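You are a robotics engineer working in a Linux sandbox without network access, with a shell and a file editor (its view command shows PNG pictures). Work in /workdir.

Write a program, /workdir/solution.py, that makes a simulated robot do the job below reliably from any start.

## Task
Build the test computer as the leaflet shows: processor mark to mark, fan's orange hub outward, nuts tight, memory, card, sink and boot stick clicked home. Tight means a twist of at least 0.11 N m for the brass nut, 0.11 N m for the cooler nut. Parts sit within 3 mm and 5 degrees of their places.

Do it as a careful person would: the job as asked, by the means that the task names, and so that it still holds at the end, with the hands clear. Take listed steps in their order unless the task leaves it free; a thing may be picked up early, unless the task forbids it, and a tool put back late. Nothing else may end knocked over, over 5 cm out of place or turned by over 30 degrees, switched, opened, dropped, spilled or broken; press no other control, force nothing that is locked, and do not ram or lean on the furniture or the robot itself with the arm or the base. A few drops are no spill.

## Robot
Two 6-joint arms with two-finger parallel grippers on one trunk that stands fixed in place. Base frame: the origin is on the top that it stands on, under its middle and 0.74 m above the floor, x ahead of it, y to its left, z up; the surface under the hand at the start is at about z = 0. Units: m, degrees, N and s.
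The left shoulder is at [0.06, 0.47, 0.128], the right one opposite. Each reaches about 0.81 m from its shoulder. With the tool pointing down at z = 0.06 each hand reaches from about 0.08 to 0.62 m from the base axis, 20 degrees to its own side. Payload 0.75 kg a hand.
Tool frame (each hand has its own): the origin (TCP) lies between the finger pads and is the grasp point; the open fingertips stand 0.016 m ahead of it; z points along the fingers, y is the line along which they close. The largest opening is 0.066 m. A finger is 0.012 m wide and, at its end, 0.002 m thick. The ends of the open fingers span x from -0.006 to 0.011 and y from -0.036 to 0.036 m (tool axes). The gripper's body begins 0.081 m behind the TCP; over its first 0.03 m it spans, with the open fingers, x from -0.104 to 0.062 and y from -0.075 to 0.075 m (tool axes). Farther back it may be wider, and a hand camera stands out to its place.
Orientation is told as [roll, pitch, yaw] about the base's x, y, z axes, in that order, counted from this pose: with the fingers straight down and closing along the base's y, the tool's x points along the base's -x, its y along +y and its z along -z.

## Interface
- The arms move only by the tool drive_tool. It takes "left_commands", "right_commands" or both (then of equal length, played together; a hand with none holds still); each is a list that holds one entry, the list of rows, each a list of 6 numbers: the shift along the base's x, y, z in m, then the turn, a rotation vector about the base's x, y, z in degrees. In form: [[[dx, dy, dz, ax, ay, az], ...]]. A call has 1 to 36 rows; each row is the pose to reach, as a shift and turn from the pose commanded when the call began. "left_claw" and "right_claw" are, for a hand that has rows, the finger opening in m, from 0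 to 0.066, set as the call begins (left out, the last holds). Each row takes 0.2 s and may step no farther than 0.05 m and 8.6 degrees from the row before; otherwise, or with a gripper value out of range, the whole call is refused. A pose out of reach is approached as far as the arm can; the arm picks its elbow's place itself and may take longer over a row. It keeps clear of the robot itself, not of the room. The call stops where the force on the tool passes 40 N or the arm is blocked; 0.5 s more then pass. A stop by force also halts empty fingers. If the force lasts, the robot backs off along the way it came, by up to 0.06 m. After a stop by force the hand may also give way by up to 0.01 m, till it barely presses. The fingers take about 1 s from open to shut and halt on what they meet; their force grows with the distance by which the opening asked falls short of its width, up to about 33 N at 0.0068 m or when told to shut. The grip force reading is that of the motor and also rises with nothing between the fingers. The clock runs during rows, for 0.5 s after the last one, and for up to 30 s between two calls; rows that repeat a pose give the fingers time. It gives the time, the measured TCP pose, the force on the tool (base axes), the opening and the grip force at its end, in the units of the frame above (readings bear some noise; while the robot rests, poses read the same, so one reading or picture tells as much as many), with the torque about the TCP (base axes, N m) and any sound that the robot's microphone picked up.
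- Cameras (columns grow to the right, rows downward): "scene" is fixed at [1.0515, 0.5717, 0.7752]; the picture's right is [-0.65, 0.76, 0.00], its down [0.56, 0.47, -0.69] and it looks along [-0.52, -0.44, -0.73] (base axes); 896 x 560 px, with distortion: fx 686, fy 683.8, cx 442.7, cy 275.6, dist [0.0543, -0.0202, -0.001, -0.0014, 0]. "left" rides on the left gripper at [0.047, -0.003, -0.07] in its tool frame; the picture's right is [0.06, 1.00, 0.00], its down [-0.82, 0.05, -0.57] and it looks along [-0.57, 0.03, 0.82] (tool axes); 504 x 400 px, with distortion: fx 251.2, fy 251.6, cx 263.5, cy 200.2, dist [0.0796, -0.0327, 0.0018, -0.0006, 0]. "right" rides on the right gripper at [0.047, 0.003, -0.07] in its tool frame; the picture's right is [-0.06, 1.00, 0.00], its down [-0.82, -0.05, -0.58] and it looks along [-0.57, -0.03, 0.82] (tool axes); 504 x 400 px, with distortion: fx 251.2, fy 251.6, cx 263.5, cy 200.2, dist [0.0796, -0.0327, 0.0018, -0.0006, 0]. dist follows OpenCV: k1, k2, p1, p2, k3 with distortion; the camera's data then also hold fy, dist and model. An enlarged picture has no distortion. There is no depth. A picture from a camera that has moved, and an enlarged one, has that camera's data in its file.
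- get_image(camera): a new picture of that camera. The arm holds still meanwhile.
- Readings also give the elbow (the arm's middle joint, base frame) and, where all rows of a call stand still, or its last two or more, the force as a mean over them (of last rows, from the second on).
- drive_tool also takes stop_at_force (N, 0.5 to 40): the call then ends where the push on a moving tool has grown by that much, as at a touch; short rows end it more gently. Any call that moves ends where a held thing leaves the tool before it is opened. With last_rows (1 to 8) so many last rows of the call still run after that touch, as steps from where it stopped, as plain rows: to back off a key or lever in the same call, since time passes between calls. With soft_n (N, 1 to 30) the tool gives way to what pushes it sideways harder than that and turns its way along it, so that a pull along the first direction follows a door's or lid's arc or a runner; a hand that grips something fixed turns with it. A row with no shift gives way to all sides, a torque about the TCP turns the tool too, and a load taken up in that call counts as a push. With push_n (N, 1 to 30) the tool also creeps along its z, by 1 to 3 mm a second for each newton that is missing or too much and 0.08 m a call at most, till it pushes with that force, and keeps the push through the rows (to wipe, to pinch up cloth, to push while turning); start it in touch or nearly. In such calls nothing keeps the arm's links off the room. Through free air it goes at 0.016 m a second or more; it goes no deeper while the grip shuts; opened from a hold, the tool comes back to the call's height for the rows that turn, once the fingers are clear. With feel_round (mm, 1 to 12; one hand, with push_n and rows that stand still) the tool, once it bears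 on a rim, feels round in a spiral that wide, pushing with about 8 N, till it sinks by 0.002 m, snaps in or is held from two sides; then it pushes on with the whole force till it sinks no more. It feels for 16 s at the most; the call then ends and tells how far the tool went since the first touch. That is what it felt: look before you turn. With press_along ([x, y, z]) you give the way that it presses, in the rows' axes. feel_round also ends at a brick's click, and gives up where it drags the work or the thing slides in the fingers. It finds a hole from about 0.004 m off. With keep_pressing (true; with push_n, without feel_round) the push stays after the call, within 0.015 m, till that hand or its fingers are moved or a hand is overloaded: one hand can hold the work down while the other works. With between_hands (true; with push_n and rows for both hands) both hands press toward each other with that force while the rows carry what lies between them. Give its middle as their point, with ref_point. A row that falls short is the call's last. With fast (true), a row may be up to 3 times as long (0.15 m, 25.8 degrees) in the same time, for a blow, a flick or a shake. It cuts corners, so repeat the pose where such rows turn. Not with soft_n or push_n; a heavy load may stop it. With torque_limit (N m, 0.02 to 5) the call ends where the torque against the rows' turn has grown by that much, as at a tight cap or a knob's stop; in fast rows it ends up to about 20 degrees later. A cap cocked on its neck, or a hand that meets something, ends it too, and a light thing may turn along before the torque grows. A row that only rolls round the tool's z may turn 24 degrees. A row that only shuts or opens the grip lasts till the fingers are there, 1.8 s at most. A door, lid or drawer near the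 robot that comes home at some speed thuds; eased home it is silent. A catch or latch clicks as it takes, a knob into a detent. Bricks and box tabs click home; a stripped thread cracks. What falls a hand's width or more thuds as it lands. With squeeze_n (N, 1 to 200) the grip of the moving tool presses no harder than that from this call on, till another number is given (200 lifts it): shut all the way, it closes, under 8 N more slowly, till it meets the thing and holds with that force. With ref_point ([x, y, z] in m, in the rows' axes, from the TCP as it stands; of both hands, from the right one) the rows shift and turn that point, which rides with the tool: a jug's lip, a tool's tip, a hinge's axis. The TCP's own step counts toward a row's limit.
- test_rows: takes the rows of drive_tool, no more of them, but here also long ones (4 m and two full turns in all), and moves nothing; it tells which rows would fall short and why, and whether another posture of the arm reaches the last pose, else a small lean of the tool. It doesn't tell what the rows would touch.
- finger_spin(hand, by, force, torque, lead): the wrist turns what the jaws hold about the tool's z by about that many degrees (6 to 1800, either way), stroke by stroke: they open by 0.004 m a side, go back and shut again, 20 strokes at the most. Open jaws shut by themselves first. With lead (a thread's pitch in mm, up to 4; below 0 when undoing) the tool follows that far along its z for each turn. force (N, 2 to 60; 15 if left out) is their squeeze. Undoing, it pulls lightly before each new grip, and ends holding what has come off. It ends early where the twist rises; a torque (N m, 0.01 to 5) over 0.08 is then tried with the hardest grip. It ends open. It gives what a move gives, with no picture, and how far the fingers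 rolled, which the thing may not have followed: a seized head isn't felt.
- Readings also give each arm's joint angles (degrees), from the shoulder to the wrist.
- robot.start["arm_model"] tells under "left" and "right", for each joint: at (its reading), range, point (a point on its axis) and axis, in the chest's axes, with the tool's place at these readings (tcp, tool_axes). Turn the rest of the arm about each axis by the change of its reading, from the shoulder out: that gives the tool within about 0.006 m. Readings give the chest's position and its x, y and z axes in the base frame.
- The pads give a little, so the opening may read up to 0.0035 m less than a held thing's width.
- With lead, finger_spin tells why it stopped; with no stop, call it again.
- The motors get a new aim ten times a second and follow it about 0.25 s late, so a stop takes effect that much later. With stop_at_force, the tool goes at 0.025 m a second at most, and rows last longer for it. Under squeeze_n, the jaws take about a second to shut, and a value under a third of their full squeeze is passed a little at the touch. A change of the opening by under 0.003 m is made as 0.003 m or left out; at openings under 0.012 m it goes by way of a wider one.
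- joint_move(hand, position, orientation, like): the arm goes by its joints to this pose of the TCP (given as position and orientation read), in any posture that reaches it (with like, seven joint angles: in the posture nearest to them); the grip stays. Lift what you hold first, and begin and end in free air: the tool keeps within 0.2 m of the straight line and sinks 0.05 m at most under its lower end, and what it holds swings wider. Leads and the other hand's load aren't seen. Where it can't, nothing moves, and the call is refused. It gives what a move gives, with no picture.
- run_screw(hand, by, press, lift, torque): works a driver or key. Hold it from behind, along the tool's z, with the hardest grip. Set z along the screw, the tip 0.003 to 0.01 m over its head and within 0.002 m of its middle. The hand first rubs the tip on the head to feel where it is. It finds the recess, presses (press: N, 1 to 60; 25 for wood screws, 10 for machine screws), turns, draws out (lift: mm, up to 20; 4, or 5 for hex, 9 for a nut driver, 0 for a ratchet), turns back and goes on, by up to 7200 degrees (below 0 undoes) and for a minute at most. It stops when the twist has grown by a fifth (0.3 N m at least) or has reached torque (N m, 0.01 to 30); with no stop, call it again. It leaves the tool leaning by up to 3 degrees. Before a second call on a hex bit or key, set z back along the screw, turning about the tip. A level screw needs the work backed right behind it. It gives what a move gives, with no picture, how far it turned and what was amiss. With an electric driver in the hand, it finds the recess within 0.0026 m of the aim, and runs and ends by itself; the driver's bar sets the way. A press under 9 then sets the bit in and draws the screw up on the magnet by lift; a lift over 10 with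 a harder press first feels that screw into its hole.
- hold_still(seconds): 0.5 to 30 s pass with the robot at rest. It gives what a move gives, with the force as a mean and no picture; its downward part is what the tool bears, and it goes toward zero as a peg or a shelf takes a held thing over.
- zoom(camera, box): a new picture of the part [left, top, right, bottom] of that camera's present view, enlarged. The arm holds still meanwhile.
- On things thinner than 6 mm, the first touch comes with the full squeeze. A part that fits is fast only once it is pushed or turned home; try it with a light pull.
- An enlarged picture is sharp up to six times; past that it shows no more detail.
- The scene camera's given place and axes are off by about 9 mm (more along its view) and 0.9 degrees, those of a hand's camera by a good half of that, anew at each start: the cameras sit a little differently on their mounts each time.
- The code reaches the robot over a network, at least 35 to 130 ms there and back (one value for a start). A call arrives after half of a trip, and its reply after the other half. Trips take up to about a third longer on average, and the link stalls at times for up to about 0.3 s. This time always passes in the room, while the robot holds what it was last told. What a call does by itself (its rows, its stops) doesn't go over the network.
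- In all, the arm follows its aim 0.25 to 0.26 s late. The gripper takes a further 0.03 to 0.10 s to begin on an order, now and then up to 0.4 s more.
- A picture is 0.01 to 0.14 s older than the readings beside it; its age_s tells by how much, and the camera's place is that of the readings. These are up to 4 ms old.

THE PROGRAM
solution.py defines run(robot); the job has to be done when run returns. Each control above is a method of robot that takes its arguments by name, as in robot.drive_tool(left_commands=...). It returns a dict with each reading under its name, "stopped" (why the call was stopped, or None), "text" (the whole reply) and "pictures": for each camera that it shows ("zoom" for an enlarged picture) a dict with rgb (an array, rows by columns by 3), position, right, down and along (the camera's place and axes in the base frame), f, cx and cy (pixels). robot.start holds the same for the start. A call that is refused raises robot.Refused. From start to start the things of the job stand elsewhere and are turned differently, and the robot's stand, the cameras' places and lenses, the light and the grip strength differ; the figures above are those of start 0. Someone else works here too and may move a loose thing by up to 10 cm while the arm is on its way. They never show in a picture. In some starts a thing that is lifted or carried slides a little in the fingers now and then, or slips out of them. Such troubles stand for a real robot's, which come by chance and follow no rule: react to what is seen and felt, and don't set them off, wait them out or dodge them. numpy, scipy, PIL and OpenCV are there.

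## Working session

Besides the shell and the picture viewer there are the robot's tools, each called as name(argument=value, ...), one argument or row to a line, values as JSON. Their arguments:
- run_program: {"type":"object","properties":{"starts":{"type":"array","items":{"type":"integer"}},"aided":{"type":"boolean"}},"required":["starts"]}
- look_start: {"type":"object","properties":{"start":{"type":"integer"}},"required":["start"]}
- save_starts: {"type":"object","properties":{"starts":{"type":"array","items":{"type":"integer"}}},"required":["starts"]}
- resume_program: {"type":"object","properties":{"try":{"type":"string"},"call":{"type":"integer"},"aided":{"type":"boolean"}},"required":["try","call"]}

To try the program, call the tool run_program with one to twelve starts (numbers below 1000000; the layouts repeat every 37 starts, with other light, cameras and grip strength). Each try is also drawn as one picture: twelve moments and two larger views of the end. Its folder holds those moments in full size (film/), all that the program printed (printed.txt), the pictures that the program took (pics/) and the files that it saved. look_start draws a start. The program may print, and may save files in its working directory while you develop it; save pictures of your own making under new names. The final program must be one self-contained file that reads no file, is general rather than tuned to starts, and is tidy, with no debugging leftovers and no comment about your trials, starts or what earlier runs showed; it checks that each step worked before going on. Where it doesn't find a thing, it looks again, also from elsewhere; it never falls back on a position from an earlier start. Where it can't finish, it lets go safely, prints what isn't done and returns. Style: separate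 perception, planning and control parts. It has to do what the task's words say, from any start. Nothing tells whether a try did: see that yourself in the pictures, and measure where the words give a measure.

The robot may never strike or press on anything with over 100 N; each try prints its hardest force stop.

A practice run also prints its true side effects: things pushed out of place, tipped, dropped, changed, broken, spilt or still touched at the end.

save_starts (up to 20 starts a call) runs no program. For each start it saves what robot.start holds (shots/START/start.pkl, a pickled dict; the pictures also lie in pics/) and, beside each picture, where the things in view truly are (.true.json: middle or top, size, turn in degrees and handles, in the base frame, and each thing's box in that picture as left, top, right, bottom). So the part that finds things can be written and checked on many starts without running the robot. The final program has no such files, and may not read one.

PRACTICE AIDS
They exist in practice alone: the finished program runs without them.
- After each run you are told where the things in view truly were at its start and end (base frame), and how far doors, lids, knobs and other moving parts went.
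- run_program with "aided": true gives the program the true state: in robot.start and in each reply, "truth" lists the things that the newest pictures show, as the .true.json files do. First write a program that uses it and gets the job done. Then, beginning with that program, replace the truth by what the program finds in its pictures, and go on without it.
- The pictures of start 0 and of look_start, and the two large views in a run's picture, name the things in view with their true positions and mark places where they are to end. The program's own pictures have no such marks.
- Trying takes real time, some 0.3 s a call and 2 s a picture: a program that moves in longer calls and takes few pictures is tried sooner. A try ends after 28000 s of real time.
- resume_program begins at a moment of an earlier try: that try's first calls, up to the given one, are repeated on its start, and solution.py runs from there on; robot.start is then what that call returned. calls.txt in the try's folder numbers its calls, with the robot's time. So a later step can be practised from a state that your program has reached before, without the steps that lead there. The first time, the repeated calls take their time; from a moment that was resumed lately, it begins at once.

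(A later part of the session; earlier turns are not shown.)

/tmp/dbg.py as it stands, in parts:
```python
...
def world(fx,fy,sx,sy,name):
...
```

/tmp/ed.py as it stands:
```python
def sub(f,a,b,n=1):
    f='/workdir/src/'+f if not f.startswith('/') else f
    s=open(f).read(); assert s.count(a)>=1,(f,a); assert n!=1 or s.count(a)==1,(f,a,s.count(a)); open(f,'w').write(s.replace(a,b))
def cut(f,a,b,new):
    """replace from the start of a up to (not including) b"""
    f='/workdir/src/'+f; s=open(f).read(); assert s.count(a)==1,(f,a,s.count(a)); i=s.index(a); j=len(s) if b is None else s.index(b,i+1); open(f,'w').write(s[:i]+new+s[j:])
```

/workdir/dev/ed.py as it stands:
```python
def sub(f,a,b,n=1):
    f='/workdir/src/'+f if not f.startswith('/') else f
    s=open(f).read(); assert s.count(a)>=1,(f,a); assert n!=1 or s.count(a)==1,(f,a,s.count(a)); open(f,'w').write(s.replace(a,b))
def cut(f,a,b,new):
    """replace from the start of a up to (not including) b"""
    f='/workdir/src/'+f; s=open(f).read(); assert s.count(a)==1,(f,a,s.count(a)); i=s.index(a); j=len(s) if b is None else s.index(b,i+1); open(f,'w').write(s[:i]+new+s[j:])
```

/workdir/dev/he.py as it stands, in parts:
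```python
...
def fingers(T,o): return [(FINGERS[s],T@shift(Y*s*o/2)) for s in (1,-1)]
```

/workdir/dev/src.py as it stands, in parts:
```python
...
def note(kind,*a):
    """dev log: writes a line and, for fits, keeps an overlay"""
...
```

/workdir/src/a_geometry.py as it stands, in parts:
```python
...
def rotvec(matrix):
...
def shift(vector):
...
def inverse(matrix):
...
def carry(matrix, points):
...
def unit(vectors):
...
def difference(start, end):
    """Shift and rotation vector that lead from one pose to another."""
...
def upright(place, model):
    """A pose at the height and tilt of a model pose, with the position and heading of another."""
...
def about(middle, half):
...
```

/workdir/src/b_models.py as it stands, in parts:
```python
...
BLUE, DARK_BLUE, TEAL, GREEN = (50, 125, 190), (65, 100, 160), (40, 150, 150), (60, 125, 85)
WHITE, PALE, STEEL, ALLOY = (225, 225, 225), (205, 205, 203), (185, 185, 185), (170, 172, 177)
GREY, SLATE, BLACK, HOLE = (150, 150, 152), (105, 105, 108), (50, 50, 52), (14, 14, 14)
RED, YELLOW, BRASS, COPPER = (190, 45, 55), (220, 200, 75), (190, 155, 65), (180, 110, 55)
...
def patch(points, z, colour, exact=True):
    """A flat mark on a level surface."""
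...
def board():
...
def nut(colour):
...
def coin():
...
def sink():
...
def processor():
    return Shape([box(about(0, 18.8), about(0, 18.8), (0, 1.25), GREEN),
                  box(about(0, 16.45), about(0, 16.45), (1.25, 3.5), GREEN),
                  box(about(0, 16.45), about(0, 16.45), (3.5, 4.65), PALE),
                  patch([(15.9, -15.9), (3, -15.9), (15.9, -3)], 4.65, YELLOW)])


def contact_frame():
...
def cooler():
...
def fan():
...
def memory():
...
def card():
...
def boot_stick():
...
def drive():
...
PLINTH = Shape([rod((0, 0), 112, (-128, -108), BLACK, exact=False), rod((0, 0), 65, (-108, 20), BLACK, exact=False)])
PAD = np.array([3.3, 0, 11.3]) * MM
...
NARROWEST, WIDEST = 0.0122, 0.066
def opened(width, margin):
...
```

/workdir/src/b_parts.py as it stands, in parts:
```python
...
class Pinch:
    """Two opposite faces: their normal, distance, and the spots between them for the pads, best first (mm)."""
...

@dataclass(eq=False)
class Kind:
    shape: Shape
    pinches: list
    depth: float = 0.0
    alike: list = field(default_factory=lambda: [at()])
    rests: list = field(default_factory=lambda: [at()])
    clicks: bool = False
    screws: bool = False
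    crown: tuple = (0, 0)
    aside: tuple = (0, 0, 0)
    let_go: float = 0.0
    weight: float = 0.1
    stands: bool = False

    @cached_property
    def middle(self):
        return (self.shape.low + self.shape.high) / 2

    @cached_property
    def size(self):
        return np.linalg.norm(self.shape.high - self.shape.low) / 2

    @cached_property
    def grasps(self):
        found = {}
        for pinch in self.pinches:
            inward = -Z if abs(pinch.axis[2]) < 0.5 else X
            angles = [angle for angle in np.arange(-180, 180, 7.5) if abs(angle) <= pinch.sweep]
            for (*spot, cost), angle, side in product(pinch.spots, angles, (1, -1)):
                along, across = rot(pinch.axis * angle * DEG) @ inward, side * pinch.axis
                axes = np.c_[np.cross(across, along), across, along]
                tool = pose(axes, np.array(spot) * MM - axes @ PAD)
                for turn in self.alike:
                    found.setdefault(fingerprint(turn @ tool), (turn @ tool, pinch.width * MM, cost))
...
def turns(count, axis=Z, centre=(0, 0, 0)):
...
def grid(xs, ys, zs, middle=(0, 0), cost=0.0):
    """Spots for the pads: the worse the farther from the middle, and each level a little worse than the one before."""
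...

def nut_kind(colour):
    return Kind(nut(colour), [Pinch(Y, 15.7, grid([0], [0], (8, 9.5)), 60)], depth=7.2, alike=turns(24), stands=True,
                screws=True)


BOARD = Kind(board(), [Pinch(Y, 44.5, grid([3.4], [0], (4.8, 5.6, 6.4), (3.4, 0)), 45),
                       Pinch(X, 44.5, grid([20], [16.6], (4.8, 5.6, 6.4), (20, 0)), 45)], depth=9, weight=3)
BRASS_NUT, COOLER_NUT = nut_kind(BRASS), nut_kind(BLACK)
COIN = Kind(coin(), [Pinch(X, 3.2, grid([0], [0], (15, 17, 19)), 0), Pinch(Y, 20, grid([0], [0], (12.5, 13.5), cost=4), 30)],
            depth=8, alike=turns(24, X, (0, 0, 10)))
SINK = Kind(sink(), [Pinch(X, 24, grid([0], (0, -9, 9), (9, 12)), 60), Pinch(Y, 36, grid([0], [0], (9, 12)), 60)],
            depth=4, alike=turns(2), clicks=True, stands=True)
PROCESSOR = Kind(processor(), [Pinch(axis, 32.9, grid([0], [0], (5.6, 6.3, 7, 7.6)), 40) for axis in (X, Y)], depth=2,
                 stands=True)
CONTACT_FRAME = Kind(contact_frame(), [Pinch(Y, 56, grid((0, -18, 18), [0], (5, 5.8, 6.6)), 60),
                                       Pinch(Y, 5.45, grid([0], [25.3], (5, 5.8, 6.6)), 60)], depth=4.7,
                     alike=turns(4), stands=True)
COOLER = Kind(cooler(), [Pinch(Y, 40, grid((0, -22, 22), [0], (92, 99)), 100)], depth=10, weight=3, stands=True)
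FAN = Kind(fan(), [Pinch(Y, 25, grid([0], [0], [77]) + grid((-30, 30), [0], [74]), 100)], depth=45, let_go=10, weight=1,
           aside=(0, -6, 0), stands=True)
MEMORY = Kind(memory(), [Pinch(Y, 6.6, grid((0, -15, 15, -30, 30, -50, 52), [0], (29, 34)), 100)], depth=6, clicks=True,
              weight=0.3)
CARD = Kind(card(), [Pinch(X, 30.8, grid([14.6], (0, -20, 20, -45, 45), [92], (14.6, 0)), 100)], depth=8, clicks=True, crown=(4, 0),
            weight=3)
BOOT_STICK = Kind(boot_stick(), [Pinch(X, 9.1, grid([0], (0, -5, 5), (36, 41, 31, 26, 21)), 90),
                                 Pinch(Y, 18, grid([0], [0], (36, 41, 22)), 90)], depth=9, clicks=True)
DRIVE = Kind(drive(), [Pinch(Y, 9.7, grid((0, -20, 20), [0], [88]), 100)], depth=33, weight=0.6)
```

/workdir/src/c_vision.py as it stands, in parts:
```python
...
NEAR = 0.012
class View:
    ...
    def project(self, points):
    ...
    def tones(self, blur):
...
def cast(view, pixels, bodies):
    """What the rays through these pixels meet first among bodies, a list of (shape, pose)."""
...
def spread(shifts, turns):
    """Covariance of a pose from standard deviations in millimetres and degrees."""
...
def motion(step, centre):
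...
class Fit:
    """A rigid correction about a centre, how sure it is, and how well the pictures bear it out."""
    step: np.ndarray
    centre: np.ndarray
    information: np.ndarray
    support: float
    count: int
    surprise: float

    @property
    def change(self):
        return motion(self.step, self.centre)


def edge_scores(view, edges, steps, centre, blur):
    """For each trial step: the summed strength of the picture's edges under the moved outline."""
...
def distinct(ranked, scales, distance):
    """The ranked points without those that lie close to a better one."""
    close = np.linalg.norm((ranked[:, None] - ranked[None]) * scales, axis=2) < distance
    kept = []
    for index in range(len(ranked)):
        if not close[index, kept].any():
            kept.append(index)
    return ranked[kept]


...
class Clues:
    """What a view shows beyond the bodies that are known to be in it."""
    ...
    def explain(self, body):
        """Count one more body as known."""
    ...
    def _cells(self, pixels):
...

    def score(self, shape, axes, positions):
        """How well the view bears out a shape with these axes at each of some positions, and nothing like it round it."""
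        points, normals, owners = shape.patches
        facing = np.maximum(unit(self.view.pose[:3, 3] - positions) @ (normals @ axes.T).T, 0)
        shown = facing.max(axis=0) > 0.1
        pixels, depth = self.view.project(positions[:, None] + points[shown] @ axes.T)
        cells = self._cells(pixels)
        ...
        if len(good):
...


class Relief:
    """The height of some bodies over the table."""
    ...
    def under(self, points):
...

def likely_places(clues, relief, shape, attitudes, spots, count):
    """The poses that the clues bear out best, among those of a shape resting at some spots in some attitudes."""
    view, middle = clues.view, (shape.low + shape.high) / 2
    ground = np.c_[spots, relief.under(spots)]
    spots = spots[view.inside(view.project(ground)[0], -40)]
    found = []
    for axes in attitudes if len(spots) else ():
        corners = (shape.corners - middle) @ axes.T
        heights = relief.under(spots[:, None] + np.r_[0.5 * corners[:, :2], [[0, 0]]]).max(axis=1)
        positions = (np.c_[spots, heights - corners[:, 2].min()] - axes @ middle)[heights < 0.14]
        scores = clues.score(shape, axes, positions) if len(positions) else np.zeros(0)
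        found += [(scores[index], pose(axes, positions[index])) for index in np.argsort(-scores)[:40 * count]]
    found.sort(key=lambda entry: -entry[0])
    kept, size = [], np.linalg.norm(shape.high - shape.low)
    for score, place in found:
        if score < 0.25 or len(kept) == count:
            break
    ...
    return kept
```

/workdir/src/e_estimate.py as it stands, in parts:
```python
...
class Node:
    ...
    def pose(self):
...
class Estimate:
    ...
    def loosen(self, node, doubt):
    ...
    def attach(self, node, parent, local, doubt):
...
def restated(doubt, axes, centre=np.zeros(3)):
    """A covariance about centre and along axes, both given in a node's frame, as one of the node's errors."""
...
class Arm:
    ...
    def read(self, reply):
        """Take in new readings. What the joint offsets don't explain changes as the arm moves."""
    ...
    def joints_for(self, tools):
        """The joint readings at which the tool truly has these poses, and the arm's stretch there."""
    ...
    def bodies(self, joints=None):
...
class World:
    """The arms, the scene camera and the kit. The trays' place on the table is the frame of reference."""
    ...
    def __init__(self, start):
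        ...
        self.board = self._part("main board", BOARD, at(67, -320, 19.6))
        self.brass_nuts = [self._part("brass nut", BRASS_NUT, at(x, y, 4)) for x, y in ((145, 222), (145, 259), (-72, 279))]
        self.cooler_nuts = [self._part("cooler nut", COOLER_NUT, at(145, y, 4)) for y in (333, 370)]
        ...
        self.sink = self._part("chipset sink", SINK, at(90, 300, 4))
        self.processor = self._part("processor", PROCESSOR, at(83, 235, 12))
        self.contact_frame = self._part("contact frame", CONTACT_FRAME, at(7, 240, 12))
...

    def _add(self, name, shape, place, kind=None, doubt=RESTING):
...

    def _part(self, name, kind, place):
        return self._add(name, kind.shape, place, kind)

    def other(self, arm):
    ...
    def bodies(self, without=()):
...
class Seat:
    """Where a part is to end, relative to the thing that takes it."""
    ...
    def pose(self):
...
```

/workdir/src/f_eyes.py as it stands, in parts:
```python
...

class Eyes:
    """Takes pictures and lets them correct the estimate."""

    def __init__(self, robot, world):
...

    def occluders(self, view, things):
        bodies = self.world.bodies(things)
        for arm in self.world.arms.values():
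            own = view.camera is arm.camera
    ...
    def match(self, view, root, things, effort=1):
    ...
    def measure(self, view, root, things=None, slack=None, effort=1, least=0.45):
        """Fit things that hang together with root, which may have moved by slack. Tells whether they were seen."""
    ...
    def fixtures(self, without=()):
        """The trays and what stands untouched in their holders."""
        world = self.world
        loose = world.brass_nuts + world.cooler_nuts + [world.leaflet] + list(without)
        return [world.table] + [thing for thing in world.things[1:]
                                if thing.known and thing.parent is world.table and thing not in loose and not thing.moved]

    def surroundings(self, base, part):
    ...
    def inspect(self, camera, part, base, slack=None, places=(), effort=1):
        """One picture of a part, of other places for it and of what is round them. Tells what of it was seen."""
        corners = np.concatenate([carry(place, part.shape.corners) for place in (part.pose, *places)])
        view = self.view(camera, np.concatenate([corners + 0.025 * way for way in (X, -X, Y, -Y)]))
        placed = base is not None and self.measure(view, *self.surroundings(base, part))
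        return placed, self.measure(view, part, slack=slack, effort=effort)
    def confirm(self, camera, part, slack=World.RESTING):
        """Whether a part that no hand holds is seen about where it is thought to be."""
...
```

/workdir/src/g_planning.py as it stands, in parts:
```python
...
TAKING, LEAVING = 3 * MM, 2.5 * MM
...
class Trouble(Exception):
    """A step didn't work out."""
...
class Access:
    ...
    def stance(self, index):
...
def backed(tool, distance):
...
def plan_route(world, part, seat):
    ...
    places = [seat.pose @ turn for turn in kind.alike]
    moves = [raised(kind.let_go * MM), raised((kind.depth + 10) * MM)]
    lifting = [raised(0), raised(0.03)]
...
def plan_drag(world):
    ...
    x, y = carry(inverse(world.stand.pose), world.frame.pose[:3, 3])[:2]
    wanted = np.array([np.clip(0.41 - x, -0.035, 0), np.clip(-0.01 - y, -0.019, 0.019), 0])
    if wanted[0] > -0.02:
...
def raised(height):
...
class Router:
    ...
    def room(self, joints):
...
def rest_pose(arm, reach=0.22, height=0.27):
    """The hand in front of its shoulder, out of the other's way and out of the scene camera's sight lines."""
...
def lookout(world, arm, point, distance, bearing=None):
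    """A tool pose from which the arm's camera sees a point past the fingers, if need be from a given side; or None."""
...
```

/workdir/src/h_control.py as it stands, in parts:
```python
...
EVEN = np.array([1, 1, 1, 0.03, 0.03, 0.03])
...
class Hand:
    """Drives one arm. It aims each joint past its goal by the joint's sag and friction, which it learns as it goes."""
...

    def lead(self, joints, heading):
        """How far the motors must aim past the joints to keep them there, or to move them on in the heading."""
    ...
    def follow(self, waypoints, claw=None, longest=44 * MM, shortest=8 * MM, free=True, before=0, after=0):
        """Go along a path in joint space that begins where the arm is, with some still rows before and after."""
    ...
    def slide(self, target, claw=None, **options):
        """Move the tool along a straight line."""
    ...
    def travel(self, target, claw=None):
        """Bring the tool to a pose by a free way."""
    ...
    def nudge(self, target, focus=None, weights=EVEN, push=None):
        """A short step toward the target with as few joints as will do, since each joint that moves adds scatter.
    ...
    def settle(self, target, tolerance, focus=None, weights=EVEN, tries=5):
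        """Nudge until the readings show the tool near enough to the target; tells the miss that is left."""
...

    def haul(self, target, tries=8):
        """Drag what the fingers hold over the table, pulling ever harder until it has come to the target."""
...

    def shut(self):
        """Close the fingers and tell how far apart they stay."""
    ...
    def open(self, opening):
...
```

```bash
cd /workdir && cat > /tmp/e1.py <<'E'
from ed import *
# ---------------- models
cut('b_models.py','''                  box(about(0, 16.45), about(0, 16.45), (1.25, 3.5), GREEN),''','''                  patch([(15.9''','''                  box(about(0, 16.45), about(0, 16.45), (1.25, 4.65), PALE),
''')
# ---------------- vision
cut('c_vision.py','def likely_places(','    found.sort(','''def likely_places(clues, relief, shape, attitudes, spots, count):
    """The poses that the clues bear out best, among those of a shape resting at some spots in some attitudes."""
    middle, size = (shape.low + shape.high) / 2, np.linalg.norm(shape.high - shape.low)
    spots = spots[clues.stirred(shape, np.c_[spots, relief.under(spots) + 0.25 * size], 0.5 * size)]
    found = []
    for axes in attitudes if len(spots) else ():
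        corners = (shape.corners - middle) @ axes.T
        heights = relief.under(spots[:, None] + np.r_[0.5 * corners[:, :2], [[0, 0]]])
        positions = np.c_[spots, heights.max(axis=1) - corners[:, 2].min()] - axes @ middle
        scores = clues.score(shape, axes, positions) - 0.4 * (np.ptp(heights, axis=1) > 2 * MM) - 9 * (heights.max(axis=1) > 0.11)
        found += [(scores[index], pose(axes, positions[index])) for index in np.argsort(-scores)[:40 * count]]
''')
sub('c_vision.py','''    kept, size = [], np.linalg.norm(shape.high - shape.low)
    for score, place in found:
        if score < 0.25 or''','''    kept = []
    for score, place in found:
        if score < 0.4 or''')
sub('c_vision.py','''    def score(self, shape''','''    def stirred(self, shape, points, width):
        """Whether something of a shape's colours shows within a width round each of some points."""
        pixels, depth = self.view.project(points)
        favour = np.max([self.favour(colour) for colour in set(map(tuple, shape.colours))], axis=0)
        sums = cv2.integral((favour > 0.5).astype(np.uint8))
        reach = (0.5 * width * self.view.f / np.maximum(depth, 0.05))[:, None]
        (top, left), (bottom, right) = self._cells(pixels - reach), self._cells(pixels + reach)
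        shown = sums[bottom, right] - sums[top, right] - sums[bottom, left] + sums[top, left]
        return (depth > NEAR) & (shown > 0.12 * (2 * reach[:, 0] / self.STEP) ** 2)

    def contest(self, shape, places):
        """How well each of some poses of a shape suits the view, summed over the pixels where their colours differ."""
        hits = [cast(self.view, self.pixels, [(shape, place)]) for place in places]
        colours = np.array([hit.colour for hit in hits])
        telling = np.all([hit.depth < self.depth.ravel() for hit in hits], axis=0) & (np.ptp(colours, axis=0).max(axis=1) > 50)
        suits = self.suits(self.tones.reshape(-1, 3)[telling], colours[:, telling])
        return np.clip(suits - suits.mean(axis=0), -1, 1).sum(axis=1), telling.sum()

    def score(self, shape''')
# ---------------- kinds
cut('b_parts.py','@dataclass(eq=False)\nclass Kind','    @cached_property\n    def middle','''@dataclass(eq=False)
class Kind:
    """Heights are in millimetres above the seat: of its mouth, of the part before it is fastened, and of letting go."""
    shape: Shape
    pinches: list
    mouth: float
    snug: float = 0.0
    let_go: float = 0.0
    alike: list = field(default_factory=lambda: [at()])
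    twins: list = field(default_factory=lambda: [at()])
    clicks: bool = False
    screws: bool = False
    stands: bool = False
    focus: tuple = (0, 0, 0)
    crown: tuple = (0, 0)
    aside: tuple = (0, 0, 0)
    weight: float = 0.1

''')
sub('b_parts.py','''    @cached_property
    def grasps''','''    @cached_property
    def attitudes(self):
        """The ways in which it may stand or lie on a level top, as far as their outlines differ."""
        found = {}
        for tip, yaw in product((0 * X, 90 * X, -90 * X, 90 * Y, -90 * Y, 180 * X), range(0, 360, 15)):
            turned = at(yaw=yaw) @ pose(rot(tip * DEG))
            looks = (pose((turned @ first @ second)[:3, :3]) for first in self.alike for second in self.twins)
            found.setdefault(min(map(fingerprint, looks)), turned[:3, :3])
        return list(found.values())

    @cached_property
    def grasps''')
cut('b_parts.py','def nut_kind',None,'''def nut_kind(colour):
    return Kind(nut(colour), [Pinch(Y, 15.7, grid([0], [0], (8, 9.5)), 60)], mouth=7.2, snug=4.2, alike=turns(24), stands=True,
                screws=True)


BOARD = Kind(board(), [Pinch(Y, 44.5, grid([3.4], [0], (4.8, 5.6, 6.4), (3.4, 0)), 45),
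                       Pinch(X, 44.5, grid([20], [16.6], (4.8, 5.6, 6.4), (20, 0)), 45)], mouth=9, weight=3)
BRASS_NUT, COOLER_NUT = nut_kind(BRASS), nut_kind(BLACK)
COIN = Kind(coin(), [Pinch(X, 3.2, grid([0], [0], (15, 17, 19)), 0), Pinch(Y, 20, grid([0], [0], (12.5, 13.5), cost=4), 30)],
            mouth=8.4, alike=turns(24, X, (0, 0, 10)))
SINK = Kind(sink(), [Pinch(X, 24, grid([0], (0, -9, 9), (9, 12)), 60), Pinch(Y, 36, grid([0], [0], (9, 12)), 60)],
            mouth=3.5, snug=1.1, alike=turns(2), clicks=True, stands=True)
PROCESSOR = Kind(processor(), [Pinch(axis, 35, grid([0], [0], (5.6, 6.3, 7, 7.6)), 40) for axis in (X, Y)], mouth=2,
                 twins=turns(4), stands=True)
CONTACT_FRAME = Kind(contact_frame(), [
    Pinch(Y, 56, grid((0, -18, 18), [0], (5, 5.8, 6.6)), 60), Pinch(X, 56, grid([0], (0, -18, 18), (5, 5.8, 6.6)), 60),
    Pinch(Y, 5.45, grid([0], (25.3, -25.3), (5, 5.8, 6.6)), 60), Pinch(X, 5.45, grid((25.3, -25.3), [0], (5, 5.8, 6.6)), 60)],
    mouth=4.7, stands=True)
COOLER = Kind(cooler(), [Pinch(Y, 40, grid((0, -22, 22), [0], (92, 99)), 100)], mouth=10, weight=3, stands=True)
FAN = Kind(fan(), [Pinch(Y, 25, grid([0], [0], [77]) + grid((-30, 30), [0], [74]), 100)], mouth=45, let_go=10,
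           twins=turns(2), weight=1, aside=(0, -6, 0), stands=True)
MEMORY = Kind(memory(), [Pinch(Y, 6.6, grid((0, -15, 15, -30, 30, -50, 52), [0], (29, 34)), 100)], mouth=4.5, snug=0.7,
              twins=turns(2), clicks=True, weight=0.3)
CARD = Kind(card(), [Pinch(X, 30.8, grid([14.6], (0, -20, 20, -45, 45), [92], (14.6, 0)), 100)], mouth=8.2, snug=1.6,
            clicks=True, focus=(7, 55, 55), crown=(4, 0), weight=3)
BOOT_STICK = Kind(boot_stick(), [Pinch(X, 9.1, grid([0], (0, -5, 5), (36, 41, 31, 26, 21)), 90),
                                 Pinch(Y, 18, grid([0], [0], (36, 41, 22)), 90)], mouth=7.6, snug=4, clicks=True)
DRIVE = Kind(drive(), [Pinch(Y, 9.7, grid((0, -20, 20), [0], [88]), 100)], mouth=31, weight=0.6)
''')
sub('g_planning.py','(kind.depth + 10)','(kind.mouth + 10)')
sub('g_planning.py','np.clip(0.41 - x, -0.035, 0), np.clip(-0.01 - y, -0.019, 0.019)','np.clip(0.41 - x, -0.033, 0), np.clip(-0.01 - y, -0.017, 0.017)')
# ---------------- world
cut('e_estimate.py','        self.brass_nuts =','        self.processor =','''        self.brass_nuts = [self._part("brass nut", BRASS_NUT) for _ in range(3)]
        self.cooler_nuts = [self._part("cooler nut", COOLER_NUT) for _ in range(2)]
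        self.coin = self._part("coin cell", COIN, at(147, 412, 4))
        self.sink = self._part("chipset sink", SINK)
''')
sub('e_estimate.py','''    def _part(self, name, kind, place):
        return self._add(name, kind.shape, place, kind)
''','''    def _part(self, name, kind, holder=None):
        """A part that is first looked for in its holder on a tray, if it has one."""
        part = self._add(name, kind.shape, at() if holder is None else holder, kind)
        part.known = holder is not None
        return part

    @property
    def parts(self):
        return [thing for thing in self.things if thing.kind]
''')
# ---------------- eyes
sub('f_eyes.py','''        bodies = self.world.bodies(things)
''','''        bodies = self.world.bodies(things) + [(PLINTH, arm.shoulder.pose) for arm in self.world.arms.values()]
''')
sub('f_eyes.py','''        world = self.world
        loose = world.brass_nuts + world.cooler_nuts + [world.leaflet] + list(without)
        return [world.table] + [thing for thing in world.things[1:]
                                if thing.known and thing.parent is world.table and thing not in loose and not thing.moved]
''','''        world = self.world
        return [world.table] + [thing for thing in world.things[2:]
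                                if thing.known and thing.parent is world.table and thing not in without and not thing.moved]
''')
sub('f_eyes.py','''

class Eyes:''','''
JOSTLED = spread((0.5, 0.5, 0.05), (0.02, 0.02, 0.2))
ASTRAY = spread((3, 3, 2), (4, 4, 6))
BENCH_LOW, BENCH_HIGH = np.array([-0.33, -0.56]), np.array([0.22, 0.56])


class Eyes:''')
sub('f_eyes.py','''        corners = np.concatenate([carry(place, part.shape.corners) for place in (part.pose, *places)])
        view = self.view(camera, np.concatenate([corners + 0.025 * way for way in (X, -X, Y, -Y)]))
''','''        view = self.close_up(camera, part.shape, (part.pose, *places))
''')
sub('f_eyes.py','''    def occluders(self''','''    def close_up(self, name, shape, places, margin=0.025):
        corners = np.concatenate([carry(place, shape.corners) for place in places])
        return self.view(name, np.concatenate([corners + margin * way for way in (X, -X, Y, -Y)]))

    def occluders(self''')
open('/workdir/src/f_eyes.py','a').write('''
    def spot(self, camera, view, parts, near, reach, fallen):
        """Look in a view for parts whose places aren't known, within reach of a point. Fallen parts may lie any way."""
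        clues = Clues(view, self.occluders(view, []))
        for part in sorted(parts, key=lambda part: -part.kind.size):
            kind, last = part.kind, part.pose
            spacing = np.clip(kind.size / 3.5, 3.5 * MM, 12 * MM)
            spots = np.array(list(product(*map(np.arange, BENCH_LOW, BENCH_HIGH, [spacing] * 2))))
            spots = spots[np.linalg.norm(spots - near[:2], axis=1) < reach]
            attitudes = [axes for axes in kind.attitudes if fallen or not kind.stands or axes[2, 2] > 0.99]
            relief = Relief(self.world.bodies(), BENCH_LOW, BENCH_HIGH)
            guesses = likely_places(clues, relief, part.shape, attitudes, spots, 10 if fallen else 6)
            doubt = spread(np.array([0.7, 0.7, 0]) * spacing / MM + Z * (2.5 if fallen else 1), (8, 8, 10) if fallen else (1, 1, 10))
            if self.pick_out(camera, view, part, guesses + [(1.0, last)], doubt):
                part.known, part.moved = True, part.moved or np.abs(part.pose - last)[:3, 3].max() > 3 * MM
                clues.explain(part.body)
            else:
                part.local = last

    def pick_out(self, camera, view, part, guesses, doubt):
        """Fit a part at each guessed pose, and try the best fits in a picture of their own."""
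        def put(place, share):
            self.estimate.attach(part, self.world.table, place, restated(doubt * share, place[:3, :3].T, part.kind.middle))

        fits = []
        for score, place in guesses:
            put(place, 1)
            found = self.match(view, part, [part], 2)
            if found.count >= 10 and found.support > 0.52:
                fits.append((found.support + 0.1 * score, found.change @ place))
        note("guesses", part.name, [round(score, 1) for score, _ in guesses], [(round(s, 2), np.round(p[:3, 3] / MM)) for s, p in fits])
        for _, place in sorted(fits, key=lambda entry: -entry[0])[:3]:
            put(place, 0.2)
            if self.measure(self.close_up(camera, part.shape, [place], 0.015), part, [part], effort=2, least=0.52):
                return True
        return False

    def tell_apart(self, camera, part):
        """Turn a part into that one of its look-alike poses whose colours suit a picture. Tells whether the picture settles it."""
        view = self.close_up(camera, part.shape, [part.pose], 0.03)
        self.measure(view, part, slack=World.RESTING)
        scores, count = Clues(view, self.occluders(view, [part])).contest(part.shape, [part.pose @ turn for turn in part.kind.twins])
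        second, best = np.sort(scores)[-2:]
        note("twins", part.name, camera, scores, count)
        settled = count > 25 and best - second > 0.6 * count / len(scores) * 2
        if settled and scores.argmax():
            self.estimate.attach(part, part.parent, part.local @ part.kind.twins[scores.argmax()], 4 * World.RESTING)
        return settled
''')
# ---------------- control
cut('h_control.py','    @property\n    def twist','    def lead(','''    @property
    def twist(self):
        """The torque on the tool about the vertical."""
        return self.reply[self.name + "_torque"][2]

''')
cut('h_control.py','    def haul(','    def shut(','''    def haul(self, target, tries=24):
        """Drag what the fingers hold over the table in short steps, pulling harder whenever it sticks."""
        pull = 6.0
        for _ in range(tries):
            miss, before = self.miss(target)[:3] * [1, 1, 0], self.tool[:3, 3]
            if np.linalg.norm(miss) < 4 * MM or pull > 30:
                return
            step = unit(miss) * min(np.linalg.norm(miss), 8 * MM)
            self.nudge(shift(step - miss) @ target, push=unit(miss) * pull)
            share = (self.tool[:3, 3] - before) @ step / (step @ step)
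            pull += 2 * (share < 0.3) - 1.5 * (share > 1.2)
            note("haul", pull, self.miss(target)[:3] / MM, self.force)

''')
E
./py /tmp/e1.py && cat > src/i_skills.py <<'E'
# ======================================================================================
# Control: finding, taking, passing, setting in, pressing and screwing
# ======================================================================================

GRIPPED = spread((0.7, 0.4, 0.7), (1.2, 2.0, 1.2))
SLIPPED = spread((0.4, 0.1, 0.4), (0.3, 1.0, 0.3))
SLID = spread((4, 0.3, 4), (1, 7, 1))
LET_GO = spread(0.8, 1.2)
SEATED = spread((0.4, 0.4, 0.15), (0.15, 0.15, 0.4))
THREAD_PITCH = 0.7 * MM
TIGHT_TWIST = 0.07
BENCH_HALVES = [box((-300, 215), ys, (0, 60), None).corners * MM for ys in ((150, 540), (-520, -150), (-180, 180))]
LOOKOUTS = np.array([(x, y, 0) for x in (-230, -90, 40, 150) for y in range(-480, 481, 160) if x > -200 or abs(y) > 300]) * MM


class Missing(Trouble):
    """A part isn't where it was thought to be."""


def weights_for(kind, height=1.0):
    """How much the shifts and turns of a part matter as it is set in."""
    half = (kind.shape.high - kind.shape.low) / 2
    tilts = np.maximum(0.5 * half[1::-1], 0.036 + 0.6 * kind.mouth * MM)
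    return np.r_[1, 1, height, tilts, 0.008 if len(kind.alike) > 4 else min(half[:2].max(), 0.075)]


def tilt(part, seat):
    return np.linalg.norm(difference(seat.pose, part.pose)[1][:2])


class Skills:
    def __init__(self, robot, world, eyes):
        self.world, self.eyes, self.estimate = world, eyes, world.estimate
        self.hands = {arm: Hand(robot, world, arm) for arm in world.arms.values()}

    def rest(self, arm):
        if np.linalg.norm(arm.tool.pose[:3, 3] - rest_pose(arm)[:3, 3]) > 0.03:
            self.hands[arm].travel(rest_pose(arm))

    def use(self, arm):
        """An arm's hand, once the other arm has made room."""
        self.rest(self.world.other(arm))
        return self.hands[arm]

    def look_at(self, point, distance, bearing=None, arms=None):
        """Bring a free hand's camera to bear on a point. Tells the hand's name, or None if none gets there."""
        free = [arm for arm in arms or self.hands if self.hands[arm].held_width is None]
        for arm in sorted(free, key=lambda arm: np.linalg.norm(arm.shoulder.pose[:3, 3] - point)):
            tool = lookout(self.world, arm, point, distance, bearing)
            if tool is not None:
                self.use(arm).travel(tool, WIDEST)
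                return arm.name
        return None

    def views(self, near, reach):
        """Views of the bench within reach of a point: first the scene camera's, then the hands', the nearest first."""
        def nearest(points):
            return sorted(points, key=lambda point: np.linalg.norm(np.reshape(point, (-1, 3)).mean(axis=0) - near))

        for arm in self.hands:
            self.rest(arm)
        local = reach < 0.3
        for corners in [near + reach * box((-1, 1), (-1, 1), (0, 0.3), None).corners] if local else nearest(BENCH_HALVES):
            yield "scene", self.eyes.view("scene", corners)
        around = [near + 0.06 * way for way in (0 * X, X, -X, Y, -Y)]
        for point in around if local else nearest(LOOKOUTS):
            camera = self.look_at(point, 0.27)
            if camera:
                yield camera, self.eyes.view(camera)

    def search(self, parts, near, reaches, fallen=False):
        """Find parts whose places aren't known, ever farther round a point."""
        near = near * [1, 1, 0]
        for reach in reaches:
            for camera, view in self.views(near, reach):
                self.eyes.measure(view, self.world.table, self.eyes.fixtures(), effort=2)
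                self.eyes.spot(camera, view, [part for part in parts if not part.known], near, reach, fallen)
                if all(part.known for part in parts):
                    return
        raise Missing("not found: " + ", ".join(part.name for part in parts if not part.known))

    def orient(self, part):
        """Settle by its colours which way round a part lies whose outline doesn't tell."""
        if self.eyes.tell_apart("scene", part):
            return
        for side, slant in product((1, -1), (0.8, 0.3)):
            camera = self.look_at(part.middle, 0.2, unit(side * slant * part.pose[:3, 1] - 0.6 * Z))
            if camera and self.eyes.tell_apart(camera, part):
                return
        raise Trouble(f"it isn't clear which way round the {part.name} lies")

    def in_hand(self, part, doubt):
        """A covariance given at the pads and in the tool's axes, as one of a held part's errors."""
        tool = inverse(part.local)
        return restated(doubt, tool[:3, :3], carry(tool, PAD))

    def tool_for(self, part, place):
        return place @ inverse(part.local)

    def grip(self, hand, part, stance):
        """Shut the fingers on a part. They centre it and square it."""
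        opening = hand.shut()
        note("grip", part.name, opening / MM, stance.width / MM, hand.reply[hand.name + "_grip_force"])
        if not max(stance.width - 4 * MM, MM) < opening < stance.width + 5 * MM:
            hand.open(opened(max(stance.width, opening), TAKING))
            hand.slide(backed(hand.tool, 0.03))
            raise Missing(f"the fingers missed the {part.name}")
        off = inverse(hand.tool) @ part.pose @ stance.grasp
        step = np.r_[carry(off, PAD) - PAD, rotvec(off)] * [1, 0, 1, 0, 1, 0]
        self.estimate.attach(part, hand.arm.tool, motion(step, PAD) @ inverse(stance.grasp), spread(0, 0))
        self.estimate.loosen(part, self.in_hand(part, GRIPPED))
        hand.load, hand.held_width, part.moved = part.kind.weight, opening, True

    def check_held(self, hand, part):
        """See how a part sits in the hand."""
        for camera, slack, effort in ((hand.name, SLIPPED, 2), (hand.name, SLID, 3), ("scene", SLID, 3), ("scene", 9 * SLID, 5)):
            if self.eyes.inspect(camera, part, None, self.in_hand(part, slack), effort=effort)[1]:
                return
        note("UNSEEN in hand", part.name)

    def straddle(self, hand, part, stance):
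        """Bring the open fingers round a part from above."""
        top = carry(part.pose, part.shape.corners)[:, 2].max()
        rise = min(max(top - carry(stance.tool, PAD)[2], 0), 0.025) + 7 * MM
        hand.travel(raised(rise + 9 * MM)(stance.tool), opened(stance.width, TAKING))
        if not self.eyes.confirm(hand.name, part):
            raise Missing(f"the {part.name} isn't where it was")
        target = part.pose @ stance.grasp
        hand.settle(raised(rise)(target), 1.2 * MM, weights=EVEN * [1, 1, 0.4, 1, 1, 1])
        hand.nudge(raised(MM)(target))
        left = hand.settle(target, 0.6 * MM, carry(target, PAD), tries=3)
        note("at grasp", left / MM, hand.force)

    def take(self, part, stance):
        hand = self.use(stance.arm)
        self.straddle(hand, part, stance)
        self.grip(hand, part, stance)
        hand.slide(raised(0.03)(hand.tool))
        self.check_held(hand, part)
        note("taken", hand.force, hand.arm.opening / MM, dd(inverse(stance.grasp), part.local))

    def pass_over(self, part, giving, taking):
        """One hand holds a part out and the other takes it."""
        giver, taker = self.use(giving.arm), self.hands[taking.arm]
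        giver.travel(self.tool_for(part, giving.place))
        self.check_held(giver, part)
        taker.travel(backed(part.pose @ taking.grasp, 0.04), opened(taking.width, TAKING))
        for distance in (0.02, 0.0):
            self.eyes.inspect(taker.name, part, None, effort=2)
            target = backed(part.pose @ taking.grasp, distance)
            left = taker.settle(target, 0.8 * MM, carry(target, PAD), tries=4)
            note("meet", left / MM, taker.force, giver.force)
        self.grip(taker, part, taking)
        giver.open(opened(giving.width, LEAVING))
        giver.slide(backed(giver.tool, 0.05))
        self.check_held(taker, part)
        note("passed", dd(inverse(taking.grasp), part.local))

    def offset(self, part, seat):
        """How far a part's foot is from its seat."""
        return part.pose[:3, 3] - seat.pose[:3, 3]

    def sight(self, hand, part, seat, cameras=2, slack=SLIPPED):
        """Look from the hand and from the scene camera how a held part stands to its seat."""
        self.estimate.loosen(self.world.frame, JOSTLED)
        self.estimate.loosen(part, self.in_hand(part, slack))
        seen = np.array([self.eyes.inspect(camera, part, seat.base, places=[seat.pose], effort=1 if slack is SLIPPED else 3)
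                         for camera in (hand.name, "scene")[:cameras]])
        if not seen[:, 1].any():
            self.check_held(hand, part)
        note("sight", seen.ravel() * 1, dd(seat.pose, part.pose))
        return seen[:, 0].any()

    def lower(self, hand, part, seat, height, force, aside=np.zeros(3), sideways=0.0):
        """Go down to a height above the seat, or press with a force on what is met before. Tells the offset reached."""
        target = self.tool_for(part, shift(aside + Z * height) @ seat.pose)
        focus = carry(part.pose, np.array(part.kind.focus) * MM)
        hand.nudge(target, focus, weights_for(part.kind), unit(aside) * sideways - Z * force)
        note("lower", height / MM, force, aside[:2] / MM, sideways, dd(seat.pose, part.pose), hand.force)
        return self.offset(part, seat)

    def hover(self, hand, part, seat, height, aside=np.zeros(3), tolerance=0.5 * MM):
        place = shift(aside + Z * height) @ seat.pose
        focus = carry(place, np.array(part.kind.focus) * MM)
        return hand.settle(self.tool_for(part, place), tolerance, focus, weights_for(part.kind, 0.3), 3)

    def let_go(self, hand, part, base, width):
        self.estimate.attach(part, base, inverse(base.pose) @ part.pose, LET_GO)
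        hand.open(opened(width, LEAVING))
        hand.slide(raised(0.028)(hand.tool))

    def set_down(self, part, stance):
        """Stand a held part on the frame or on the board for a while."""
        hand, frame = self.use(stance.arm), self.world.frame
        base = self.world.board if self.world.board.parent is frame else frame
        seat = Seat(base, inverse(base.pose) @ stance.place)
        hand.travel(self.tool_for(part, raised(14 * MM)(seat.pose)))
        self.sight(hand, part, seat, 1)
        self.hover(hand, part, seat, 3 * MM, tolerance=MM)
        self.lower(hand, part, seat, -0.5 * MM, 1.5)
        self.let_go(hand, part, base, stance.width)
        self.estimate.attach(part, base, upright(part.local, seat.local), LET_GO)

    def rub(self, hand, part, seat, reach):
        """Press a part lightly on its seat and push it this way and that. Tells whether it drops in or is held from all sides."""
        mouth, spots = part.kind.mouth * MM, []
        offset = self.offset(part, seat)
        for turn in (0, 180, 90, 270, 45, 225, 135, 315):
            way = rot(Z * turn * DEG) @ seat.pose[:3, 0]
            for sideways in (1.0, 2.5):
                offset = self.lower(hand, part, seat, offset[2] - 1.5 * MM, 3, reach * way, sideways)
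                if np.linalg.norm(offset[:2]) > 4 * MM:
                    return False
                if offset[2] < mouth - 3.5 * MM:
                    return np.linalg.norm(offset[:2]) < 2.5 * MM
                if offset @ way > 0.7 * reach:
                    break
            spots.append(offset[:2])
            if len(spots) >= 4 and np.ptp(spots[-4:], axis=0).max() < 1.4 * MM:
                return offset[2] < 0.85 * mouth + 0.5 * MM
        return False

    def enter(self, hand, part, seat):
        """Feel a held part into the mouth of its seat, with a fresh look before each new try."""
        mouth = part.kind.mouth * MM
        for attempt in range(6):
            if attempt:
                hand.nudge(self.tool_for(part, raised(mouth + 4 * MM)(seat.pose)))
                self.sight(hand, part, seat, slack=SLID if attempt % 2 == 0 else 4 * SLIPPED)
            left = self.hover(hand, part, seat, mouth + 2 * MM)
            note("enter", attempt, left / MM)
            offset = self.lower(hand, part, seat, max(mouth - 5 * MM, -MM), 2)
            if offset[2] < mouth - 3.5 * MM and np.linalg.norm(offset[:2]) < 2.5 * MM:
                return
            if self.rub(hand, part, seat, (1.2 + 0.4 * attempt) * MM):
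                return
        raise Trouble(f"the {part.name} doesn't go into its place")

    def set_in(self, part, seat, stance):
        """Put a held part into its seat and let go of it. Tells whether it clicked."""
        hand, kind = self.use(stance.arm), part.kind
        mouth, aside = kind.mouth * MM, seat.pose[:3, :3] @ kind.aside * MM
        bottom = max(kind.let_go, kind.snug) * MM
        hand.travel(self.tool_for(part, shift(aside + Z * (mouth + 14 * MM)) @ seat.pose))
        if not self.sight(hand, part, seat):
            self.estimate.loosen(self.world.frame, 25 * JOSTLED)
            if not self.sight(hand, part, seat, slack=4 * SLIPPED):
                raise Trouble(f"the place for the {part.name} isn't seen")
        self.hover(hand, part, seat, mouth + 4 * MM, aside / 3, MM)
        self.sight(hand, part, seat)
        hand.heard = ""
        self.enter(hand, part, seat)
        for force in (2, 3, 5):
            if self.offset(part, seat)[2] > bottom + 4 * MM:
                self.lower(hand, part, seat, bottom + 2 * MM, force)
        self.lower(hand, part, seat, bottom - 0.5 * MM, 0 if kind.let_go else 4)
        clicked = kind.clicks and self.push_home(hand, part.pose[:3, 3], 32)
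        self.let_go(hand, part, seat.base, stance.width)
        return clicked

    def review(self, arm, part, seat, height):
        """Look how a part sits that has been let go, and tell whether it is in its seat, at a height above it."""
        expected = raised(height)(seat.local)
        self.estimate.attach(part, seat.base, expected, restated(spread(1.2, 1.8), np.eye(3), part.kind.middle))
        self.estimate.loosen(self.world.frame, JOSTLED)
        seen = [self.eyes.inspect(camera, part, seat.base, effort=2)[1] for camera in (arm.name, "scene")]
        if not any(seen) and not self.eyes.confirm(arm.name, part, ASTRAY):
            raise Missing(f"the {part.name} isn't seen in its place")
        offset = self.offset(part, seat)
        sits = np.linalg.norm(offset[:2]) < 2.2 * MM and offset[2] < height + 1.5 * MM
        sits = sits and (tilt(part, seat) < 3.5 * DEG or len(part.kind.alike) > 4)
        note("REVIEW", part.name, seen, sits, height / MM, dd(seat.pose, part.pose))
        if sits:
            self.estimate.attach(part, seat.base, upright(part.local, expected), SEATED)
        return sits

    def push_home(self, hand, point, most):
        """Push straight down ever harder until a click is heard, or the hand sinks because something slides."""
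        start = hand.tool
        for force in range(8, most + 1, 4):
            if hand.heard_click or start[2, 3] - hand.tool[2, 3] > 7 * MM:
                break
            hand.nudge(raised(hand.tool[2, 3] - start[2, 3] - MM)(start), point, push=-Z * force)
            note("push", force, dd(start, hand.tool), hand.force)
        return hand.heard_click

    def press(self, part, stance, most):
        """Press on a part with the tips of the shut fingers. Tells whether it clicked."""
        hand = self.use(stance.arm)
        hand.travel(raised(14 * MM)(stance.tool), 0)
        self.eyes.confirm(hand.name, part)
        target = part.pose @ stance.grasp
        hand.settle(raised(2.5 * MM)(target), 0.6 * MM)
        hand.heard = ""
        hand.nudge(raised(-MM)(target), push=-3 * Z)
        clicked = self.push_home(hand, carry(hand.tool, PAD), most)
        hand.slide(raised(0.025)(hand.tool))
        return clicked

    def screw(self, nut, seat, stance, angle):
        """Run a nut down its stud stroke by stroke, and go on until the hardest grip slips on it."""
        hand, turned = self.use(stance.arm), inverse(seat.pose) @ stance.place
        first, feed = self.offset(nut, seat)[2], THREAD_PITCH * angle / (360 * DEG)
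        last = max(3, int(np.ceil(200 * DEG / angle)))

        def place(height):
            self.estimate.attach(nut, seat.base, raised(max(height, 0))(seat.local @ turned), SEATED)

        place(first)
        self.straddle(hand, nut, replace(stance, place=nut.pose))
        twists, tight = [], False
        for height in np.arange(first - feed, -3.5 * THREAD_PITCH, -feed):
            place(height + feed)
            twists.append(self.stroke(hand, nut, stance, angle, height < THREAD_PITCH))
            free = np.median(twists[:max(int(0.7 * first / feed), 2)])
            note("stroke", height / MM, twists[-1], hand.force, hand.arm.opening / MM)
            tight = height < -0.4 * THREAD_PITCH and np.mean(twists[-last:]) - free > TIGHT_TWIST
            place(height)
            if tight:
                break
            self.stroke_back(hand, nut, stance, angle)
            if len(twists) % (2 * last) == 0 and self.eyes.confirm(hand.name, nut, SEATED):
                note("NUT", height / MM, dd(seat.pose, nut.pose))
        hand.open(opened(stance.width, LEAVING))
        hand.slide(raised(0.028)(hand.tool))
        note("TWIST", tight, free, np.array(twists[-2 * last:]) - free)
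        return tight

    def arc(self, nut, stance, angle):
        tools = [nut.pose @ pose(rot(-Z * turn)) @ stance.grasp for turn in np.linspace(0, angle, int(angle / (7 * DEG)) + 2)]
        return np.array(tools)

    def stroke(self, hand, nut, stance, angle, late):
        """Grip and turn clockwise; tells the twist on the tool at the end."""
        path = hand.arm.joints_for(raised(-0.7 * MM)(self.arc(nut, stance, angle)))[0]
        hand.follow(path, 0, shortest=44 * MM, free=False, before=1, after=2 if late else 0)
        if hand.arm.opening < stance.width - 4 * MM:
            hand.open(opened(stance.width, LEAVING))
            hand.slide(raised(0.028)(hand.tool))
            raise Missing(f"the {nut.name} isn't on its stud")
        return hand.twist

    def stroke_back(self, hand, nut, stance, angle):
        path = hand.arm.joints_for(self.arc(nut, stance, angle)[::-1])[0]
        hand.follow(path, opened(stance.width, LEAVING), shortest=44 * MM, before=2)

    def drag_frame(self, stance, move):
        """Pull the frame over the table by one of its standoffs."""
        hand, frame = self.use(stance.arm), self.world.frame
        hand.travel(raised(0.025)(stance.tool), opened(stance.width, 2 * TAKING))
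        self.eyes.measure(self.eyes.view(hand.name), frame, slack=JOSTLED)
        target = frame.pose @ stance.grasp
        hand.settle(target, MM)
        hand.shut()
        start = hand.tool[:3, 3]
        hand.haul(shift(move) @ hand.tool)
        frame.local, frame.moved = shift((hand.tool[:3, 3] - start) * [1, 1, 0]) @ frame.local, True
        hand.open(opened(stance.width, 2 * TAKING))
        hand.slide(raised(0.04)(hand.tool))
        self.estimate.loosen(frame, restated(spread((2, 2, 0.05), (0.02, 0.02, 2)), np.eye(3), carry(stance.grasp, PAD)))
        for camera in ("scene", hand.name):
            self.eyes.measure(self.eyes.view(camera, carry(frame.pose, frame.shape.corners)), frame, effort=3)
        note("frame", dd(at(), frame.local))
E
cat > /tmp/e1.py <<'E'
from ed import *
sub('h_control.py','''    def lead(self''','''    @property
    def heard_click(self):
        return "snap" in self.heard or "click" in self.heard

    def lead(self''')
E
./py /tmp/e1.py; grep -n "stroke" runs/013_start8/log.txt | head -5; python3 - <<'E'
import re
print(open('/workdir/runs/013_start8/calls.txt').read()[-900:])
E
```

```text
97:[118 152] stroke 3.7 0.04 False [ 7.31  6.98 -2.21]
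98:[120 161] stroke 3.45 0.07 False [ 5.91  6.69 -1.71]
99:[122 169] stroke 3.2 0.01 False [ 5.91  6.09 -1.41]
100:[124 178] stroke 2.95 0.02 False [5.31 5.19 0.39]
104:[127 187] stroke 2.01 0.02 False [ 5.91  5.29 -1.01]
oint_move
200 348.6 s joint_move
201 349.4 s joint_move
202 350.2 s joint_move
203 351.0 s joint_move
204 351.8 s joint_move
205 352.6 s joint_move
206 353.3 s joint_move
207 354.2 s joint_move
208 354.9 s joint_move
209 355.7 s joint_move
210 356.5 s joint_move
211 357.3 s joint_move
212 358.1 s joint_move
213 358.8 s joint_move
214 359.6 s joint_move
215 360.4 s joint_move
216 361.2 s joint_move
217 362.0 s joint_move
218 362.8 s joint_move
219 363.6 s joint_move
220 364.4 s joint_move
221 365.2 s joint_move
222 366.0 s joint_move
223 366.8 s joint_move
224 366.8 s zoom
225 367.1 s zoom
226 368.2 s joint_move
227 368.9 s joint_move
228 369.7 s joint_move
229 370.5 s joint_move
230 371.3 s joint_move
231 372.1 s joint_move
232 372.9 s joint_move
233 373.7 s joint_move
234 374.4 s joint_move
235 375.7 s drive_tool
236 376.9 s drive_tool
237 376.9 s zoom
238 377.3 s zoom
239 377.7 s zoom
```

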